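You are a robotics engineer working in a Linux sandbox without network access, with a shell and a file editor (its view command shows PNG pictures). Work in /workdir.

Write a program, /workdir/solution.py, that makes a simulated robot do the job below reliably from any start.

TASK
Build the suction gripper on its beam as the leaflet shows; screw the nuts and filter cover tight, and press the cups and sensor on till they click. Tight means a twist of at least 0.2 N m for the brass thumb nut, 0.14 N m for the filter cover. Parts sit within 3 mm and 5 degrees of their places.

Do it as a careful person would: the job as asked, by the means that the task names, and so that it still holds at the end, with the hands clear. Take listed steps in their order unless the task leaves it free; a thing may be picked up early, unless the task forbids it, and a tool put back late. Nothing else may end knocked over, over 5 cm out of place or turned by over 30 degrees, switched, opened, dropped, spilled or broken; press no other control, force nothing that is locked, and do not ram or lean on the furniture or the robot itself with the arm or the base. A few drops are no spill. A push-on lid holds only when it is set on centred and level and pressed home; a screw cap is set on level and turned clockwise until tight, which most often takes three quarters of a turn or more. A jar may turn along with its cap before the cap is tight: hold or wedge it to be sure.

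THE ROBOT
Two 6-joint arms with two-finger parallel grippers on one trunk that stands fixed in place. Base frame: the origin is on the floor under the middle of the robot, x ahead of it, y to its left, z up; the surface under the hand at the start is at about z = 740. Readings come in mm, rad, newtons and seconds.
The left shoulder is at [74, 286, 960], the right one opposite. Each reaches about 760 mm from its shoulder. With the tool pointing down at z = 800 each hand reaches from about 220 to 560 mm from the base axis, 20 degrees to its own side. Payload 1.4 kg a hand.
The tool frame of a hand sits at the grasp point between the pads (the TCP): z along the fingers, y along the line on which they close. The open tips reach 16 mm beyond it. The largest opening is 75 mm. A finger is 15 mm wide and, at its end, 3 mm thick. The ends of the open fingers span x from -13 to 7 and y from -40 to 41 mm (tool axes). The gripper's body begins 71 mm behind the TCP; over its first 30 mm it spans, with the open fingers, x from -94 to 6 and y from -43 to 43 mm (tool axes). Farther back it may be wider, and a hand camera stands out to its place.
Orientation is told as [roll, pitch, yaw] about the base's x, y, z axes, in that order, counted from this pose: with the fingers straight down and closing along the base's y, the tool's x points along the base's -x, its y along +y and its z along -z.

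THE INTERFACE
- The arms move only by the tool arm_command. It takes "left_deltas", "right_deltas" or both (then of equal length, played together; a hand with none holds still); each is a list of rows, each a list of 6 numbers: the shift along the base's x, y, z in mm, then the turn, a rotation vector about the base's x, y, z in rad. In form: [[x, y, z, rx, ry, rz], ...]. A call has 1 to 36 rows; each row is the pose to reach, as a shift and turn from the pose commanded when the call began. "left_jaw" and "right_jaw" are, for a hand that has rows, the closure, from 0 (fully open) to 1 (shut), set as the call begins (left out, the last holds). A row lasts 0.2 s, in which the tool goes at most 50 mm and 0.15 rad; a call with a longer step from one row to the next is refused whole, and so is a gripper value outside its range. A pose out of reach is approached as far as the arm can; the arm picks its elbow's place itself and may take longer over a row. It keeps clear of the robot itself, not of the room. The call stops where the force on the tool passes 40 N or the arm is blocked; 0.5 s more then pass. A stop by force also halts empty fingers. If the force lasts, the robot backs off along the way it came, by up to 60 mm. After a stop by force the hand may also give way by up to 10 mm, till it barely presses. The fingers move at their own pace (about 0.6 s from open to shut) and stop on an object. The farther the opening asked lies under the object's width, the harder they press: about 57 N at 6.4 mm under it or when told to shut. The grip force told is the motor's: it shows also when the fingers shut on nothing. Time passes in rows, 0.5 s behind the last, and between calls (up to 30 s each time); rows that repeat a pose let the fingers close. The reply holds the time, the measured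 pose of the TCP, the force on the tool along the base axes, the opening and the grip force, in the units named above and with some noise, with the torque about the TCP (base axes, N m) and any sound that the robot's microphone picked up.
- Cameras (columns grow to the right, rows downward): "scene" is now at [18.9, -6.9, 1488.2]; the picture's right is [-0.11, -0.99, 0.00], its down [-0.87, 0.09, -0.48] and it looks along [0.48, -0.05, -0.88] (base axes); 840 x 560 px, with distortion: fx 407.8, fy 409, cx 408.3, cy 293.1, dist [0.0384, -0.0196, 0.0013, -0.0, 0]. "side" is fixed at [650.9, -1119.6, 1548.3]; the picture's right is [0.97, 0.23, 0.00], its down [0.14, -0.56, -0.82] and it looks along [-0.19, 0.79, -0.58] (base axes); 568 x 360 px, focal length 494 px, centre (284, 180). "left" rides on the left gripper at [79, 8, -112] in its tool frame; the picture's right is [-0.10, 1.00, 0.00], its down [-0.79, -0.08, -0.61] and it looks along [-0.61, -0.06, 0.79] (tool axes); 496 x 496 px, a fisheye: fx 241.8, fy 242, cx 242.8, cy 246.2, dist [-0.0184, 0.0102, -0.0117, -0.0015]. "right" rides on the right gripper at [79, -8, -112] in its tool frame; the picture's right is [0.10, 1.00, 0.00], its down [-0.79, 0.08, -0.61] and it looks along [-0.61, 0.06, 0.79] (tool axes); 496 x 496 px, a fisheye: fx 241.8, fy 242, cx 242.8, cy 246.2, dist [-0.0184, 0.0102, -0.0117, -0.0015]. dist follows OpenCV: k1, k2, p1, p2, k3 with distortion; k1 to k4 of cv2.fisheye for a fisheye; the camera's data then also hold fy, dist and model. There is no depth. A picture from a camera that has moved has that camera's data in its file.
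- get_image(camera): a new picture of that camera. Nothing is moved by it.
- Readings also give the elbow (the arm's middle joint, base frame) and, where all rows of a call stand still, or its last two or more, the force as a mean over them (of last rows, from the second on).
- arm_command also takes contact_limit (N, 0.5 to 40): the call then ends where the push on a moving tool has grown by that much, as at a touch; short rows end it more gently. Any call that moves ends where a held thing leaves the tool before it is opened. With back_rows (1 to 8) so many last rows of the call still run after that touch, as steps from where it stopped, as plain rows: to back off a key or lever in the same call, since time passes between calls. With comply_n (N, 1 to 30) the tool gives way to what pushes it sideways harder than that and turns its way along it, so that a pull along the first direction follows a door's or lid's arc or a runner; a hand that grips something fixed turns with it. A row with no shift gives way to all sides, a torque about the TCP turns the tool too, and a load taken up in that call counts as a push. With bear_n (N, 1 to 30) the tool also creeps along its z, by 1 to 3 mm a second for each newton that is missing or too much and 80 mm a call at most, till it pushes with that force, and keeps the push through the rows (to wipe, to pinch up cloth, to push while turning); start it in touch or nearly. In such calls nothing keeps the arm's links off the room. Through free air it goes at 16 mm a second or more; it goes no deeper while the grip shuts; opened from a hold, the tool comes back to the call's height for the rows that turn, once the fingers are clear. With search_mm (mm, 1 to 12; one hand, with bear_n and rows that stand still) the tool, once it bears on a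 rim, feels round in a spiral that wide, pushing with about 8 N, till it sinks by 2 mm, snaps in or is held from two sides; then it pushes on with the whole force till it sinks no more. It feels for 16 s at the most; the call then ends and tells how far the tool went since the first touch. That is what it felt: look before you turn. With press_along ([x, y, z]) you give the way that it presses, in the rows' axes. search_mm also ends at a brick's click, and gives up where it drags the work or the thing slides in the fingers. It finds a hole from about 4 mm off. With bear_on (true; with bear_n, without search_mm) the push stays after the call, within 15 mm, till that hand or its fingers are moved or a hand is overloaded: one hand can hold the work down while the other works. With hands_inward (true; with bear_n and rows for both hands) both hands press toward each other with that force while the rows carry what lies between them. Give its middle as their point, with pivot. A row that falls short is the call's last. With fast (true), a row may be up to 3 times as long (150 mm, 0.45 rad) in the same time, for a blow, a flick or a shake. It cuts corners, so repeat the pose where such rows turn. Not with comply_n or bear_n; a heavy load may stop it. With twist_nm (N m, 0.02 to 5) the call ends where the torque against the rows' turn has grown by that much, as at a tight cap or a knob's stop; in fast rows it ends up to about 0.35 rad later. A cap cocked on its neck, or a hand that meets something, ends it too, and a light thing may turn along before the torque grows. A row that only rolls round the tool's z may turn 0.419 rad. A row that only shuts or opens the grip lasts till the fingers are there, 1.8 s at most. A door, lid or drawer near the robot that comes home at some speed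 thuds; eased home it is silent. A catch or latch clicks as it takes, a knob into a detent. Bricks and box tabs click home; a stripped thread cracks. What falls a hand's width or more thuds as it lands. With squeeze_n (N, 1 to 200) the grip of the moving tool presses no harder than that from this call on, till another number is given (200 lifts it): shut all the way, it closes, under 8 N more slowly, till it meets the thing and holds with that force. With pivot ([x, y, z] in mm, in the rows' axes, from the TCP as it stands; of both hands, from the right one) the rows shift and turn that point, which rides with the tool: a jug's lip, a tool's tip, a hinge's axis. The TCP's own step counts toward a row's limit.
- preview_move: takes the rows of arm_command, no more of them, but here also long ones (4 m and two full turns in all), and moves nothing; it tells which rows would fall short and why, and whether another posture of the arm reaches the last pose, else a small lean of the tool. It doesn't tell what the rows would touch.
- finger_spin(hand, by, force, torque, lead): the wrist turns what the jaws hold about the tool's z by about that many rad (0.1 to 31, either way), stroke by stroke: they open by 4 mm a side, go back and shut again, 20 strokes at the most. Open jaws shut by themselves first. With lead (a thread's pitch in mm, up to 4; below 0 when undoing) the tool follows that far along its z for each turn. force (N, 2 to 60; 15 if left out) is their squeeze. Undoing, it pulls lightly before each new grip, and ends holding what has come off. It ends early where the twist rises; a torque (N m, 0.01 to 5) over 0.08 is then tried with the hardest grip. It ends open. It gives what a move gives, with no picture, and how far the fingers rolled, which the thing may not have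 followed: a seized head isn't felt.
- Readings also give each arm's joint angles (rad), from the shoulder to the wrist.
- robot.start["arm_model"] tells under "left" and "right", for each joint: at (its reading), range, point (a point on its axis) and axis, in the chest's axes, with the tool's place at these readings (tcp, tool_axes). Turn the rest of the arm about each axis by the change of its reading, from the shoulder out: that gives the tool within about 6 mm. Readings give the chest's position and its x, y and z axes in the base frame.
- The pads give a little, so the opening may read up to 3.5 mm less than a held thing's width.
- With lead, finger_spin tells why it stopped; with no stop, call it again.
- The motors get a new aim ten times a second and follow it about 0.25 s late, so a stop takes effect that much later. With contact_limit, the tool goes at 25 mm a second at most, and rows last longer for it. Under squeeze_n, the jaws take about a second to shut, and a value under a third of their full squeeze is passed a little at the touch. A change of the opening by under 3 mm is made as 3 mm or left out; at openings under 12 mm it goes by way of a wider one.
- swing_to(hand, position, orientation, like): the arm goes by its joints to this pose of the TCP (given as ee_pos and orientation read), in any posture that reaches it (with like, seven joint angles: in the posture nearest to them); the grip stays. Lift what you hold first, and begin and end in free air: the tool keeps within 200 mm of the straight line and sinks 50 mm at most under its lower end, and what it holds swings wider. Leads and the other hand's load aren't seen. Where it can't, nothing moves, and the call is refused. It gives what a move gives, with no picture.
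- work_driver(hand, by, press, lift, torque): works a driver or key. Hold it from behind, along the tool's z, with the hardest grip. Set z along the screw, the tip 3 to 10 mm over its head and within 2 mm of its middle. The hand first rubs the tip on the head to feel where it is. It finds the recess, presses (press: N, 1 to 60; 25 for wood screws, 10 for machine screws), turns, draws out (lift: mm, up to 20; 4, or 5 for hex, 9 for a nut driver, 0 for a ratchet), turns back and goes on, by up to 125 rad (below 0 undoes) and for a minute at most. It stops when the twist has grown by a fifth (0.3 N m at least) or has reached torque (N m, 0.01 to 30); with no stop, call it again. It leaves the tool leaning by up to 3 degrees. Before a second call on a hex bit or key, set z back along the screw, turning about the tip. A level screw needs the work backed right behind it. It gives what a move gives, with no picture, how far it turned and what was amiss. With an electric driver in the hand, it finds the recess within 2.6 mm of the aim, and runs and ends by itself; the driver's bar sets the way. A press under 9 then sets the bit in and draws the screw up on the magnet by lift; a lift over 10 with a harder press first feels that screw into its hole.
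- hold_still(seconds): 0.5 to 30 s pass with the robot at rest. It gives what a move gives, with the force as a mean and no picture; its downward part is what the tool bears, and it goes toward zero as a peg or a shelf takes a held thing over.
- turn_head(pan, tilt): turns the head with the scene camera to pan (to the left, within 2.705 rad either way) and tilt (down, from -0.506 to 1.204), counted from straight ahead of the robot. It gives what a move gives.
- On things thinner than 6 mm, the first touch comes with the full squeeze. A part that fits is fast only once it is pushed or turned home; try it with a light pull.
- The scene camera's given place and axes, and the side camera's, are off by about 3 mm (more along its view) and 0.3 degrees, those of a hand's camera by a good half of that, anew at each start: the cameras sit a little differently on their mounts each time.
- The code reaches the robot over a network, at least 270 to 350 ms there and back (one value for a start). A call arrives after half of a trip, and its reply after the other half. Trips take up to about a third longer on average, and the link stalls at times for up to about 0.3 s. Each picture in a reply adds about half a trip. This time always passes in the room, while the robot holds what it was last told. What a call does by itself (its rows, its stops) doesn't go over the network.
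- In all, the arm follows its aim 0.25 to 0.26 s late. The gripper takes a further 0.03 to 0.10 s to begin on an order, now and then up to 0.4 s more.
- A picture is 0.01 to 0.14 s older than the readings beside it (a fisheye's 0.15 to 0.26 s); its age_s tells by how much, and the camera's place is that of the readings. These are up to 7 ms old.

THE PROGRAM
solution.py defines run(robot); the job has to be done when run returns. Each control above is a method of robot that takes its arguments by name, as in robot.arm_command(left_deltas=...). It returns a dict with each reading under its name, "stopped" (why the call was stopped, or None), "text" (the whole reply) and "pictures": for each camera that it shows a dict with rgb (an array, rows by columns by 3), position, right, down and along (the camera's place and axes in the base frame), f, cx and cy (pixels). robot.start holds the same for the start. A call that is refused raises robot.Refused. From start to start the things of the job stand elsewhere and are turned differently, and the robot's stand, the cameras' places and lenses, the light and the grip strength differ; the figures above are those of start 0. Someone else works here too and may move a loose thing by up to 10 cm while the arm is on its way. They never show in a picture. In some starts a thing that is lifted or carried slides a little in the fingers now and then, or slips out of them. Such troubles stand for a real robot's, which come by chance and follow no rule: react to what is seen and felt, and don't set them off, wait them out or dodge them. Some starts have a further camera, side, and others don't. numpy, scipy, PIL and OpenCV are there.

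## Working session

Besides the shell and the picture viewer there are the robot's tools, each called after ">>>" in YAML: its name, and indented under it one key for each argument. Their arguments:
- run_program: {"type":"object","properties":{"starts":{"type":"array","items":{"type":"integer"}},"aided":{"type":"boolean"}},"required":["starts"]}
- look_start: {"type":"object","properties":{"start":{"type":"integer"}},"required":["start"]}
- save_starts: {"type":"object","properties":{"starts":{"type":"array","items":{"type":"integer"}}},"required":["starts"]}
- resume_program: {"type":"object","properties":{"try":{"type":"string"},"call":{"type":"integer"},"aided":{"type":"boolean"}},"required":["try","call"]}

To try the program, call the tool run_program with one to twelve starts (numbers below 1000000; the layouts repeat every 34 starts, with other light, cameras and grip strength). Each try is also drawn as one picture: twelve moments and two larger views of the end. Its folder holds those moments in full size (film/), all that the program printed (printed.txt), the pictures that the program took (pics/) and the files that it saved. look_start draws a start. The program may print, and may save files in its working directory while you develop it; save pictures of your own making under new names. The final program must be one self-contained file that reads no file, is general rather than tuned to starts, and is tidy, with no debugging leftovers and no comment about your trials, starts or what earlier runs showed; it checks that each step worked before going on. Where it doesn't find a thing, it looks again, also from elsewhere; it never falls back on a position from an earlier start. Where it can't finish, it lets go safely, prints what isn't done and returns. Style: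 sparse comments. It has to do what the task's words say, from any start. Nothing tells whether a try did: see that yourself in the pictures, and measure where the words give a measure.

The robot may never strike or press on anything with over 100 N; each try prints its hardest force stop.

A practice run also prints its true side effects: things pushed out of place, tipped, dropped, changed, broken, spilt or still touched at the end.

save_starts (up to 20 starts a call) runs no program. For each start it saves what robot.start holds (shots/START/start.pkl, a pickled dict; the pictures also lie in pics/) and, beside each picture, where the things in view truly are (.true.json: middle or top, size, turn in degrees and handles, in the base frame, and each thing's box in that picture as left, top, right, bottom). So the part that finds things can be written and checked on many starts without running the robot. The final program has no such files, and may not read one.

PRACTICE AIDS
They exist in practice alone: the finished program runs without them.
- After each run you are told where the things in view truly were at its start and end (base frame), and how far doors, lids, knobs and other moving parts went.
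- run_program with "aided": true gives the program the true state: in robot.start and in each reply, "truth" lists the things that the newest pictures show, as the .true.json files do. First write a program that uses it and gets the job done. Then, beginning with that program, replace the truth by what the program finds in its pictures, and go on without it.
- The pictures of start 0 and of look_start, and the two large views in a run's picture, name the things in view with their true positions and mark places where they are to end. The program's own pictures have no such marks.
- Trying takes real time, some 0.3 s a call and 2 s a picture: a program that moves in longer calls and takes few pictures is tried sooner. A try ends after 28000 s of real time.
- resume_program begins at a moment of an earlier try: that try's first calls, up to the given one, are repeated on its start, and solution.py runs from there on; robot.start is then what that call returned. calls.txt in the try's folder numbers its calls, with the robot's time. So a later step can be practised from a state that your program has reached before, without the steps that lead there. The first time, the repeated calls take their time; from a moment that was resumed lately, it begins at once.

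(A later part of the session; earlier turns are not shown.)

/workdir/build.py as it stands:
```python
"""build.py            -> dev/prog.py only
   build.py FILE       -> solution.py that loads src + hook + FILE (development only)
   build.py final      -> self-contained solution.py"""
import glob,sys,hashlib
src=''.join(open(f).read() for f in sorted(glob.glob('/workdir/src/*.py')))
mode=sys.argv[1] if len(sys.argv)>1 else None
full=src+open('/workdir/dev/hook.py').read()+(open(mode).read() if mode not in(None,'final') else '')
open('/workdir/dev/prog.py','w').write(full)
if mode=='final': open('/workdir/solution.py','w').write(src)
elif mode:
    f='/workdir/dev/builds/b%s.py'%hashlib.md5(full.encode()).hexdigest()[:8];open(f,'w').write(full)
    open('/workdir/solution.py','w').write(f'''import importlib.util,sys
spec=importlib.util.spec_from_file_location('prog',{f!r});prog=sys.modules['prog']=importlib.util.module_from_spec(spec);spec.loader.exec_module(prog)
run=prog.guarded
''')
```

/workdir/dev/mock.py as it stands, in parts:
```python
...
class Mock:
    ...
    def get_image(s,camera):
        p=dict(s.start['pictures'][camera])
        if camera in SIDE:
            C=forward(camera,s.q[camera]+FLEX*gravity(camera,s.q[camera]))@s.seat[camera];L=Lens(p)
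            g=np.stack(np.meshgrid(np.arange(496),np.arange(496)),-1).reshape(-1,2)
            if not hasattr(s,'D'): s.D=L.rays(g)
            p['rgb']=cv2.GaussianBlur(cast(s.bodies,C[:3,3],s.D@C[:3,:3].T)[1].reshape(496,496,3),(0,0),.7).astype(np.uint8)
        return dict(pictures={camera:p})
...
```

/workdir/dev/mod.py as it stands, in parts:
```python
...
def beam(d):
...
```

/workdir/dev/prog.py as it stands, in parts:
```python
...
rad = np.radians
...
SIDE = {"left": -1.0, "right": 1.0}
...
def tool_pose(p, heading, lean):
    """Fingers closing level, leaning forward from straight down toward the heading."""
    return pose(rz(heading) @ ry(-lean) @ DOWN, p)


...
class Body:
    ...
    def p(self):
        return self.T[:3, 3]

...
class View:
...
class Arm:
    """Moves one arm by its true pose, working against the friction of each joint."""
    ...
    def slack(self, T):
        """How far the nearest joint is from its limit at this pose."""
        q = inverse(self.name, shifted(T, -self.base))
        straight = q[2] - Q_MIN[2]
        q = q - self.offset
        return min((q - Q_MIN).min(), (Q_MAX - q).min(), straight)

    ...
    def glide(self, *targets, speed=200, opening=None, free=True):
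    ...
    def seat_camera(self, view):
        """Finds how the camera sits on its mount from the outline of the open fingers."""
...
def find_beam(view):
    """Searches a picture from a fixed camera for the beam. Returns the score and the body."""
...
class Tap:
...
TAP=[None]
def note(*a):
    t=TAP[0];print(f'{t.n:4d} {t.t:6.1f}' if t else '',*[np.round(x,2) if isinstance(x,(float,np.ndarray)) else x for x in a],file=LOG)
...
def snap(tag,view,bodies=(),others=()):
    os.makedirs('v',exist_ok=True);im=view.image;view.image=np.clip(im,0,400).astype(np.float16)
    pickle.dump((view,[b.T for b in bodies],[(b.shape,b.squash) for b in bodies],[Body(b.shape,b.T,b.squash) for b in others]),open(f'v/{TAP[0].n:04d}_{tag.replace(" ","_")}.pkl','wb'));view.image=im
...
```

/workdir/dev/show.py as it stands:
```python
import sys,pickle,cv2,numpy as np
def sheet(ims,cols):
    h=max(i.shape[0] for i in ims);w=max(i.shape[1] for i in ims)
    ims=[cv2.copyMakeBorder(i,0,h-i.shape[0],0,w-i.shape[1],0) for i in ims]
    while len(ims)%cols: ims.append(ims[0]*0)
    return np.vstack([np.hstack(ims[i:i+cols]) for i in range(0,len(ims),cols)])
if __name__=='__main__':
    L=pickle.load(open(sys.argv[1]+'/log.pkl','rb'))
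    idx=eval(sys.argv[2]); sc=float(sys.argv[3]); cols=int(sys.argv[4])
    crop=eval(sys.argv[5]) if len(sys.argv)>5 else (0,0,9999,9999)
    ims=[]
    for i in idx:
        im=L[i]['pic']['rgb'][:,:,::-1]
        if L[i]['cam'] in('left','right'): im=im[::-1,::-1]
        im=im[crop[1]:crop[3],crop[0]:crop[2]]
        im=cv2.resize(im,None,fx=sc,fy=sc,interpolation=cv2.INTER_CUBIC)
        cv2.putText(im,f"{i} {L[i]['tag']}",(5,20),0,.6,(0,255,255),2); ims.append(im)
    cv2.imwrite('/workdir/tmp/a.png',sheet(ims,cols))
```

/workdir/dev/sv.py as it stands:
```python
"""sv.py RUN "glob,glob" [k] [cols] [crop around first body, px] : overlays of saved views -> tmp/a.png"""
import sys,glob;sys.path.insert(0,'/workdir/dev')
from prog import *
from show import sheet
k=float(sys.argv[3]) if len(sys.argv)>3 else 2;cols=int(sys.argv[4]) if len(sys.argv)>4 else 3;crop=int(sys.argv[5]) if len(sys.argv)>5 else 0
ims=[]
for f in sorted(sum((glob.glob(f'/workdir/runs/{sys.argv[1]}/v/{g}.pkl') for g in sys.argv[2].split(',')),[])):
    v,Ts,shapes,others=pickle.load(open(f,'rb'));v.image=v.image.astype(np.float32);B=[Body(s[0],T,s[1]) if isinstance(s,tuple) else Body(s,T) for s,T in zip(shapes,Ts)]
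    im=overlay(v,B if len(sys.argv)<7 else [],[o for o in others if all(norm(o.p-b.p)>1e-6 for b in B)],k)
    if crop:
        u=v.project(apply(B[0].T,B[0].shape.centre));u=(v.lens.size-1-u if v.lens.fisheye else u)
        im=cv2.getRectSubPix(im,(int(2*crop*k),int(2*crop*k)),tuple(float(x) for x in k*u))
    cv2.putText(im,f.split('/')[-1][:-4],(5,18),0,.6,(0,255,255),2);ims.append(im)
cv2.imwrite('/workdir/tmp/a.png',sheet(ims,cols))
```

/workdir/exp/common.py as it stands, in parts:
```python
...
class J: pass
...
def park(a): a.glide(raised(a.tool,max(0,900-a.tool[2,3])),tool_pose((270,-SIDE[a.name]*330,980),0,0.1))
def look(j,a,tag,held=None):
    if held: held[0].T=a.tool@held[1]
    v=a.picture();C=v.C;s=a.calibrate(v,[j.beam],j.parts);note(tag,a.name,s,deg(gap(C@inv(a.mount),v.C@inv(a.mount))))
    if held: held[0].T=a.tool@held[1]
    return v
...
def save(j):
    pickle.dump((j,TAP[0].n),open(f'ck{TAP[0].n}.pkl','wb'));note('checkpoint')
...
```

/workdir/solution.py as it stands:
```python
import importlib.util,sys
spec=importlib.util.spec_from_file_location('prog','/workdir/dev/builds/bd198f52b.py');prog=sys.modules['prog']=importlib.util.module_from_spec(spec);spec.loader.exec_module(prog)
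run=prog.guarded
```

View /workdir/tmp/a.png

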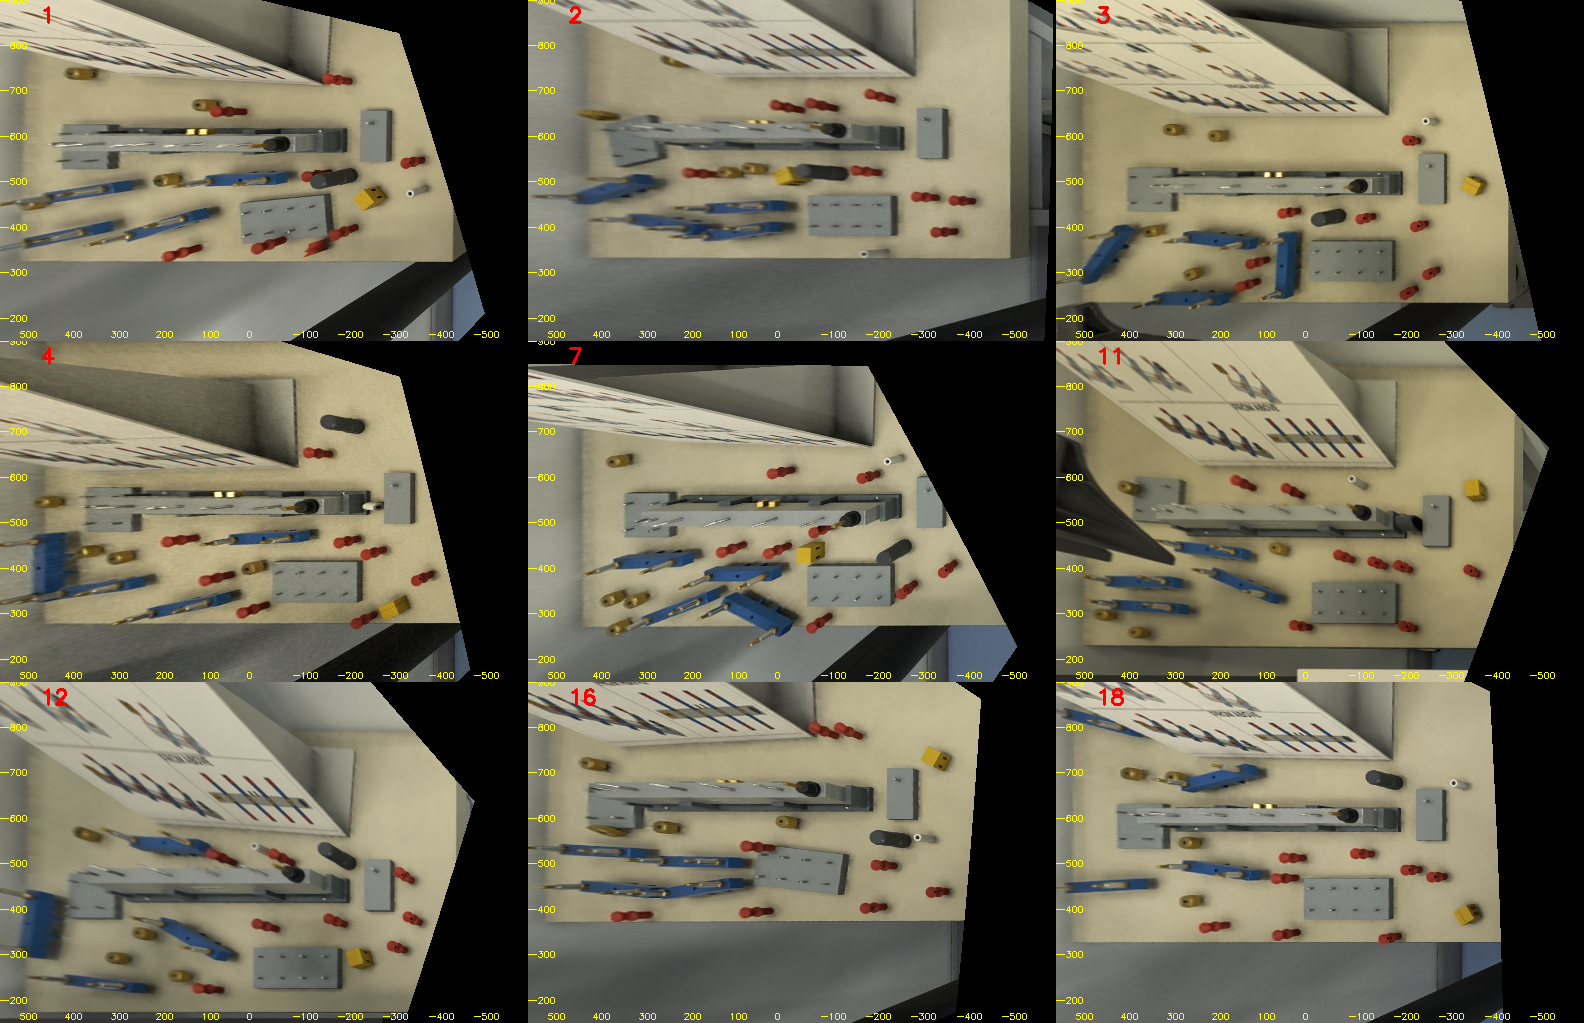

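```bash
cd /workdir; cat > exp/e20.py <<'EOF'
exec(open('/workdir/exp/common.py').read())
def run(robot):
    robot=TAP[0]=Tap(robot)
    j=J();j.robot=robot;j.arms={h:Arm(robot,h) for h in SIDE};j.parts=[]
    sc,j.beam=find_beam(View(robot.start['pictures']['scene']));note('beam',sc,j.beam.p)
    for a in j.arms.values(): s,a.seat=a.seat_camera(View(robot.start['pictures'][a.name]))
    j.arms['left'].glide(tool_pose((270,330,980),0,0.1));bx,by=j.beam.p[:2];n=0
    for h in('right','left'):
        a=j.arms[h];g=-SIDE[h]
        for p,hd,ln in(((bx-150,by+g*170,960),-g*.2,5),((bx-190,by+g*310,940),0,-8),((bx-190,by+g*80,940),-g*.3,-8),((bx-50,by+g*170,880),-g*.9,25),((bx-40,by+g*170,880),g*.6,25),((bx+10,by+g*310,920),0,12),((bx,by+g*90,900),-g*.4,15)):
            while a.slack(tool_pose(p,hd,rad(ln)))<.15 and ln<45: ln+=3
            a.glide(tool_pose(p,hd,rad(ln)));v=look(j,a,f'survey {ln}');snap(f's{n}',v,[j.beam],[]);n+=1
        park(a)
    v=View(robot.get_image(camera='scene')['pictures']['scene']);snap('scene',v,[j.beam],[]);save(j)
EOF
python3 build.py exp/e20.py; timeout 300 python3 dev/mock.py 16 | tail -18
```

```text
   0    0.0 beam 0.84 [641.15  34.37 740.  ]
   3    5.2 survey 14 right 0.98 [-0.18 -0.59 -0.82 -0.25 -0.19  0.32]
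   5    7.8 survey 1 right 0.94 [ 2.23 -1.69  0.17  0.48  0.   -0.11]
   7   11.0 survey 10 right 0.97 [-1.75 -0.28  0.25 -0.16  0.18 -0.08]
   9   14.2 survey 25 right 0.97 [ 0.21 -0.24  0.41  0.06 -0.12 -0.17]
  11   19.2 survey 34 right 0.96 [ 0.    1.7   0.03  0.19 -0.12  0.06]
  13   22.2 survey 33 right 0.97 [ 0.39 -0.88  1.26  0.01 -0.2  -0.14]
  15   25.6 survey 42 right 0.95 [-1.23  2.49  0.83  0.17 -0.13  0.36]
  18   33.8 survey 11 left 0.98 [-1.   -2.27 -1.27  0.11  0.03  0.03]
  20   36.4 survey 1 left 0.94 [ 1.81  1.54  0.16 -0.48  0.03 -0.05]
  22   39.6 survey 7 left 0.98 [ 0.01 -0.4   0.54  0.05 -0.1  -0.04]
  24   42.8 survey 25 left 0.97 [-0.15  0.6   0.54 -0.03 -0.13  0.21]
  26   47.8 survey 25 left 0.98 [-0.6  -1.27  0.62 -0.04 -0.05 -0.1 ]
  28   50.8 survey 36 left 0.98 [ 0.43  0.53  1.01  0.01 -0.17  0.08]
  30   54.0 survey 36 left 0.97 [-1.46 -1.94 -0.55 -0.03  0.24 -0.25]
  32   58.6 checkpoint
```

>>> run_program:
  starts: [1,2,4,7,11,16]
  aided: true

```text
start 1: the program ran to its end; ended at 72 s after 32 calls; force stops 0; side effects: none; picture: runs/033_start1/film.png
truly, at the start (base frame, mm): blue cross arm middle [514.0, -31.0, 763.0], turned -178.0 degrees; blue cross arm middle [419.0, 131.0, 763.0], turned -162.0 degrees; blue cross arm middle [398.0, 334.0, 763.0], turned 12.0 degrees; blue cross arm middle [487.0, 295.0, 763.0], turned 9.0 degrees; white filter element middle [488.0, -379.0, 751.0], turned 97.0 degrees; brass thumb nut middle [459.0, 430.0, 747.0], turned 150.0 degrees; red suction cup middle [522.0, -171.0, 751.0], turned 0.0 degrees; red suction cup middle [722.0, -211.0, 751.0], turned 75.0 degrees; brass thumb nut middle [668.0, 77.0, 747.0], turned 35.0 degrees; red suction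 cup middle [369.0, -166.0, 750.0], turned -97.0 degrees; red suction cup middle [550.0, -371.0, 751.0], turned 163.0 degrees; brass thumb nut middle [734.0, 343.0, 747.0], turned -167.0 degrees; red suction cup middle [654.0, 17.0, 751.0], turned -164.0 degrees; red suction cup middle [383.0, -92.0, 759.0], turned 167.0 degrees; brass thumb nut middle [509.0, 154.0, 747.0], turned -98.0 degrees; red suction cup middle [359.0, 107.0, 751.0], turned -169.0 degrees
truly, at the end (base frame, mm): blue cross arm middle [514.0, -31.0, 763.0], turned -178.0 degrees; blue cross arm middle [419.0, 131.0, 763.0], turned -162.0 degrees; blue cross arm middle [398.0, 334.0, 763.0], turned 12.0 degrees; blue cross arm middle [487.0, 295.0, 763.0], turned 9.0 degrees; white filter element middle [488.0, -379.0, 751.0], turned 97.0 degrees; brass thumb nut middle [459.0, 430.0, 747.0], turned 150.0 degrees; red suction cup middle [522.0, -171.0, 751.0], turned 0.0 degrees; red suction cup middle [722.0, -211.0, 751.0], turned 75.0 degrees; brass thumb nut middle [668.0, 77.0, 747.0], turned 35.0 degrees; red suction cup middle [369.0, -166.0, 750.0], turned -97.0 degrees; red suction cup middle [550.0, -371.0, 751.0], turned 163.0 degrees; brass thumb nut middle [734.0, 343.0, 747.0], turned -167.0 degrees; red suction cup middle [654.0, 17.0, 751.0], turned -164.0 degrees; red suction cup middle [383.0, -92.0, 759.0], turned 167.0 degrees; brass thumb nut middle [509.0, 154.0, 747.0], turned -98.0 degrees; red suction cup middle [359.0, 107.0, 751.0], turned -169.0 degrees

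start 2: the program ran to its end; ended at 75 s after 32 calls; force stops 0; side effects: none; picture: runs/033_start2/film.png
truly, at the start (base frame, mm): blue cross arm middle [388.0, 58.0, 763.0], turned 9.0 degrees; blue cross arm middle [440.0, 52.0, 763.0], turned -177.0 degrees; blue cross arm middle [405.0, 218.0, 763.0], turned 171.0 degrees; blue cross arm middle [478.0, 336.0, 763.0], turned -161.0 degrees; white filter element middle [341.0, -217.0, 751.0], turned 122.0 degrees; brass thumb nut middle [636.0, 374.0, 752.0], turned -69.0 degrees; red suction cup middle [512.0, 151.0, 751.0], turned 69.0 degrees; red suction cup middle [463.0, -329.0, 751.0], turned 143.0 degrees; brass thumb nut middle [524.0, 52.0, 747.0], turned 145.0 degrees; red suction cup middle [518.0, -202.0, 751.0], turned 110.0 degrees; red suction cup middle [455.0, -409.0, 751.0], turned 24.0 degrees; brass thumb nut middle [516.0, 105.0, 747.0], turned 84.0 degrees; red suction cup middle [660.0, -107.0, 751.0], turned -70.0 degrees; red suction cup middle [679.0, -232.0, 751.0], turned 165.0 degrees; brass thumb nut middle [758.0, 222.0, 747.0], turned 9.0 degrees; red suction cup middle [656.0, -32.0, 751.0], turned 87.0 degrees
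truly, at the end (base frame, mm): blue cross arm middle [388.0, 58.0, 763.0], turned 9.0 degrees; blue cross arm middle [440.0, 52.0, 763.0], turned -177.0 degrees; blue cross arm middle [405.0, 218.0, 763.0], turned 171.0 degrees; blue cross arm middle [478.0, 336.0, 763.0], turned -161.0 degrees; white filter element middle [341.0, -217.0, 751.0], turned 122.0 degrees; brass thumb nut middle [636.0, 374.0, 752.0], turned -69.0 degrees; red suction cup middle [512.0, 151.0, 751.0], turned 69.0 degrees; red suction cup middle [463.0, -329.0, 751.0], turned 143.0 degrees; brass thumb nut middle [524.0, 52.0, 747.0], turned 145.0 degrees; red suction cup middle [518.0, -202.0, 751.0], turned 110.0 degrees; red suction cup middle [455.0, -409.0, 751.0], turned 24.0 degrees; brass thumb nut middle [516.0, 105.0, 747.0], turned 84.0 degrees; red suction cup middle [660.0, -107.0, 751.0], turned -70.0 degrees; red suction cup middle [679.0, -232.0, 751.0], turned 165.0 degrees; brass thumb nut middle [758.0, 222.0, 747.0], turned 9.0 degrees; red suction cup middle [656.0, -32.0, 751.0], turned 87.0 degrees

start 4: the program ran to its end; ended at 75 s after 32 calls; force stops 0; side effects: none; picture: runs/033_start4/film.png
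truly, at the start (base frame, mm): blue cross arm middle [331.0, 90.0, 763.0], turned 11.0 degrees; blue cross arm middle [472.0, -75.0, 763.0], turned 2.0 degrees; blue cross arm middle [411.0, 380.0, 763.0], turned 89.0 degrees; blue cross arm middle [368.0, 270.0, 763.0], turned 8.0 degrees; white filter element middle [536.0, -279.0, 748.0], turned -7.0 degrees; brass thumb nut middle [405.0, -25.0, 747.0], turned -76.0 degrees; red suction cup middle [649.0, -170.0, 751.0], turned -12.0 degrees; red suction cup middle [298.0, -268.0, 751.0], turned -122.0 degrees; brass thumb nut middle [545.0, 405.0, 747.0], turned -72.0 degrees; red suction cup middle [386.0, -391.0, 751.0], turned 138.0 degrees; red suction cup middle [386.0, 40.0, 751.0], turned -27.0 degrees; brass thumb nut middle [427.0, 253.0, 747.0], turned -139.0 degrees; red suction cup middle [439.0, -288.0, 751.0], turned -142.0 degrees; red suction cup middle [464.0, -232.0, 751.0], turned 125.0 degrees; brass thumb nut middle [439.0, 322.0, 747.0], turned -5.0 degrees; red suction cup middle [466.0, 116.0, 751.0], turned -155.0 degrees
truly, at the end (base frame, mm): blue cross arm middle [331.0, 90.0, 763.0], turned 11.0 degrees; blue cross arm middle [472.0, -75.0, 763.0], turned 2.0 degrees; blue cross arm middle [411.0, 380.0, 763.0], turned 89.0 degrees; blue cross arm middle [368.0, 270.0, 763.0], turned 8.0 degrees; white filter element middle [536.0, -279.0, 748.0], turned -7.0 degrees; brass thumb nut middle [405.0, -25.0, 747.0], turned -76.0 degrees; red suction cup middle [649.0, -170.0, 751.0], turned -12.0 degrees; red suction cup middle [298.0, -268.0, 751.0], turned -122.0 degrees; brass thumb nut middle [545.0, 405.0, 747.0], turned -72.0 degrees; red suction cup middle [386.0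, -391.0, 751.0], turned 138.0 degrees; red suction cup middle [386.0, 40.0, 751.0], turned -27.0 degrees; brass thumb nut middle [427.0, 253.0, 747.0], turned -139.0 degrees; red suction cup middle [439.0, -288.0, 751.0], turned -142.0 degrees; red suction cup middle [464.0, -232.0, 751.0], turned 125.0 degrees; brass thumb nut middle [439.0, 322.0, 747.0], turned -5.0 degrees; red suction cup middle [466.0, 116.0, 751.0], turned -155.0 degrees

start 7: the program ran to its end; ended at 74 s after 32 calls; force stops 0; side effects: none; picture: runs/033_start7/film.png
truly, at the start (base frame, mm): blue cross arm middle [322.0, 29.0, 763.0], turned 153.0 degrees; blue cross arm middle [408.0, 59.0, 763.0], turned 0.0 degrees; blue cross arm middle [338.0, 189.0, 763.0], turned 20.0 degrees; blue cross arm middle [437.0, 247.0, 763.0], turned 2.0 degrees; white filter element middle [647.0, -257.0, 751.0], turned 155.0 degrees; brass thumb nut middle [646.0, 339.0, 747.0], turned -172.0 degrees; red suction cup middle [622.0, -18.0, 751.0], turned -74.0 degrees; red suction cup middle [456.0, -10.0, 751.0], turned 155.0 degrees; brass thumb nut middle [346.0, 303.0, 747.0], turned -73.0 degrees; red suction cup middle [301.0, -98.0, 751.0], turned 40.0 degrees; red suction cup middle [499.0, -104.0, 751.0], turned -175.0 degrees; brass thumb nut middle [287.0, 340.0, 747.0], turned 55.0 degrees; red suction cup middle [371.0, -286.0, 751.0], turned 32.0 degrees; red suction cup middle [612.0, -205.0, 751.0], turned 88.0 degrees; brass thumb nut middle [350.0, 353.0, 747.0], turned 66.0 degrees; red suction cup middle [459.0, 88.0, 751.0], turned 88.0 degrees
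truly, at the end (base frame, mm): blue cross arm middle [322.0, 29.0, 763.0], turned 153.0 degrees; blue cross arm middle [408.0, 59.0, 763.0], turned 0.0 degrees; blue cross arm middle [338.0, 189.0, 763.0], turned 20.0 degrees; blue cross arm middle [437.0, 247.0, 763.0], turned 2.0 degrees; white filter element middle [647.0, -257.0, 751.0], turned 155.0 degrees; brass thumb nut middle [646.0, 339.0, 747.0], turned -172.0 degrees; red suction cup middle [622.0, -18.0, 751.0], turned -74.0 degrees; red suction cup middle [456.0, -10.0, 751.0], turned 155.0 degrees; brass thumb nut middle [346.0, 303.0, 747.0], turned -73.0 degrees; red suction cup middle [301.0, -98.0, 751.0], turned 40.0 degrees; red suction cup middle [499.0, -104.0, 751.0], turned -175.0 degrees; brass thumb nut middle [287.0, 340.0, 747.0], turned 55.0 degrees; red suction cup middle [371.0, -286.0, 751.0], turned 32.0 degrees; red suction cup middle [612.0, -205.0, 751.0], turned 88.0 degrees; brass thumb nut middle [350.0, 353.0, 747.0], turned 66.0 degrees; red suction cup middle [459.0, 88.0, 751.0], turned 88.0 degrees

start 11: the program ran to its end; ended at 66 s after 32 calls; force stops 0; side effects: none; picture: runs/033_start11/film.png
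truly, at the start (base frame, mm): blue cross arm middle [355.0, 116.0, 763.0], turned 157.0 degrees; blue cross arm middle [429.0, 187.0, 763.0], turned -6.0 degrees; blue cross arm middle [308.0, 317.0, 763.0], turned -3.0 degrees; blue cross arm middle [361.0, 331.0, 763.0], turned 0.0 degrees; white filter element middle [581.0, -114.0, 751.0], turned 130.0 degrees; brass thumb nut middle [560.0, 364.0, 755.0], turned -153.0 degrees; red suction cup middle [559.0, 22.0, 751.0], turned -104.0 degrees; red suction cup middle [270.0, -228.0, 751.0], turned 77.0 degrees; brass thumb nut middle [438.0, 59.0, 747.0], turned -160.0 degrees; red suction cup middle [406.0, -161.0, 751.0], turned -171.0 degrees; red suction cup middle [390.0, -363.0, 751.0], turned 22.0 degrees; brass thumb nut middle [254.0, 354.0, 747.0], turned -137.0 degrees; red suction cup middle [419.0, -90.0, 751.0], turned 71.0 degrees; red suction cup middle [398.0, -216.0, 751.0], turned 41.0 degrees; brass thumb nut middle [292.0, 427.0, 747.0], turned -108.0 degrees; red suction cup middle [575.0, 127.0, 751.0], turned 173.0 degrees
truly, at the end (base frame, mm): blue cross arm middle [355.0, 116.0, 763.0], turned 157.0 degrees; blue cross arm middle [429.0, 187.0, 763.0], turned -6.0 degrees; blue cross arm middle [308.0, 317.0, 763.0], turned -3.0 degrees; blue cross arm middle [361.0, 331.0, 763.0], turned 0.0 degrees; white filter element middle [581.0, -114.0, 751.0], turned 130.0 degrees; brass thumb nut middle [560.0, 364.0, 755.0], turned -153.0 degrees; red suction cup middle [559.0, 22.0, 751.0], turned -104.0 degrees; red suction cup middle [270.0, -228.0, 751.0], turned 77.0 degrees; brass thumb nut middle [438.0, 59.0, 747.0], turned -160.0 degrees; red suction cup middle [406.0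, -161.0, 751.0], turned -171.0 degrees; red suction cup middle [390.0, -363.0, 751.0], turned 22.0 degrees; brass thumb nut middle [254.0, 354.0, 747.0], turned -137.0 degrees; red suction cup middle [419.0, -90.0, 751.0], turned 71.0 degrees; red suction cup middle [398.0, -216.0, 751.0], turned 41.0 degrees; brass thumb nut middle [292.0, 427.0, 747.0], turned -108.0 degrees; red suction cup middle [575.0, 127.0, 751.0], turned 173.0 degrees

start 16: the program ran to its end; ended at 70 s after 32 calls; force stops 0; side effects: none; picture: runs/033_start16/film.png
truly, at the start (base frame, mm): blue cross arm middle [451.0, 118.0, 763.0], turned 9.0 degrees; blue cross arm middle [506.0, 122.0, 763.0], turned -1.0 degrees; blue cross arm middle [450.0, 281.0, 763.0], turned -6.0 degrees; blue cross arm middle [529.0, 322.0, 763.0], turned -3.0 degrees; white filter element middle [555.0, -337.0, 751.0], turned 19.0 degrees; brass thumb nut middle [580.0, 213.0, 747.0], turned -173.0 degrees; red suction cup middle [783.0, -127.0, 751.0], turned -153.0 degrees; red suction cup middle [394.0, 272.0, 751.0], turned 87.0 degrees; brass thumb nut middle [591.0, -41.0, 747.0], turned 69.0 degrees; red suction cup middle [536.0, -8.0, 759.0], turned -118.0 degrees; red suction cup middle [442.0, -367.0, 751.0], turned 103.0 degrees; brass thumb nut middle [573.0, 324.0, 751.0], turned 112.0 degrees; red suction cup middle [409.0, -233.0, 751.0], turned -42.0 degrees; red suction cup middle [401.0, 12.0, 751.0], turned -114.0 degrees; brass thumb nut middle [715.0, 367.0, 747.0], turned 17.0 degrees; red suction cup middle [782.0, -178.0, 751.0], turned 152.0 degrees
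truly, at the end (base frame, mm): blue cross arm middle [451.0, 118.0, 763.0], turned 9.0 degrees; blue cross arm middle [506.0, 122.0, 763.0], turned -1.0 degrees; blue cross arm middle [450.0, 281.0, 763.0], turned -6.0 degrees; blue cross arm middle [529.0, 322.0, 763.0], turned -3.0 degrees; white filter element middle [555.0, -337.0, 751.0], turned 19.0 degrees; brass thumb nut middle [580.0, 213.0, 747.0], turned -173.0 degrees; red suction cup middle [783.0, -127.0, 751.0], turned -153.0 degrees; red suction cup middle [394.0, 272.0, 751.0], turned 87.0 degrees; brass thumb nut middle [591.0, -41.0, 747.0], turned 69.0 degrees; red suction cup middle [536.0, -8.0, 759.0], turned -118.0 degrees; red suction cup middle [442.0, -367.0, 751.0], turned 103.0 degrees; brass thumb nut middle [573.0, 324.0, 751.0], turned 112.0 degrees; red suction cup middle [409.0, -233.0, 751.0], turned -42.0 degrees; red suction cup middle [401.0, 12.0, 751.0], turned -114.0 degrees; brass thumb nut middle [715.0, 367.0, 747.0], turned 17.0 degrees; red suction cup middle [782.0, -178.0, 751.0], turned 152.0 degrees
```

```bash
cd /workdir; for s in 1 2 4 7 11 16; do echo $s $(grep survey runs/033_start$s/log.txt | awk '{print $6}'); done; python3 dev/sv.py 033_start1 "*_s0,*_s1,*_s2,*_s5,*_s6,*_s7,*_s8,*_s9,*_s12,*_s13,*_s3,*_s4" 0.8 4 0 raw
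```

```text
1 0.83 0.82 0.84 0.8 0.81 0.81 0.83 0.85 0.85 0.84 0.85 0.75 0.75 0.83
2 0.88 0.85 0.85 0.83 0.82 0.84 0.84 0.88 0.8 0.86 0.7 0.84 0.82 0.0
4 0.0 0.83 0.85 0.83 0.83 0.84 0.83 0.87 0.69 0.84 0.82 0.8 0.86 0.83
7 0.0 0.76 0.72 0.72 0.74 0.82 0.81 0.82 0.76 0.79 0.79 0.78 0.83 0.77
11 0.86 0.85 0.85 0.83 0.82 0.83 0.83 0.86 0.61 0.86 0.8 0.78 0.81 0.8
16 0.9 0.84 0.87 0.85 0.86 0.83 0.84 0.89 0.82 0.87 0.85 0.84 0.74 0.83
```

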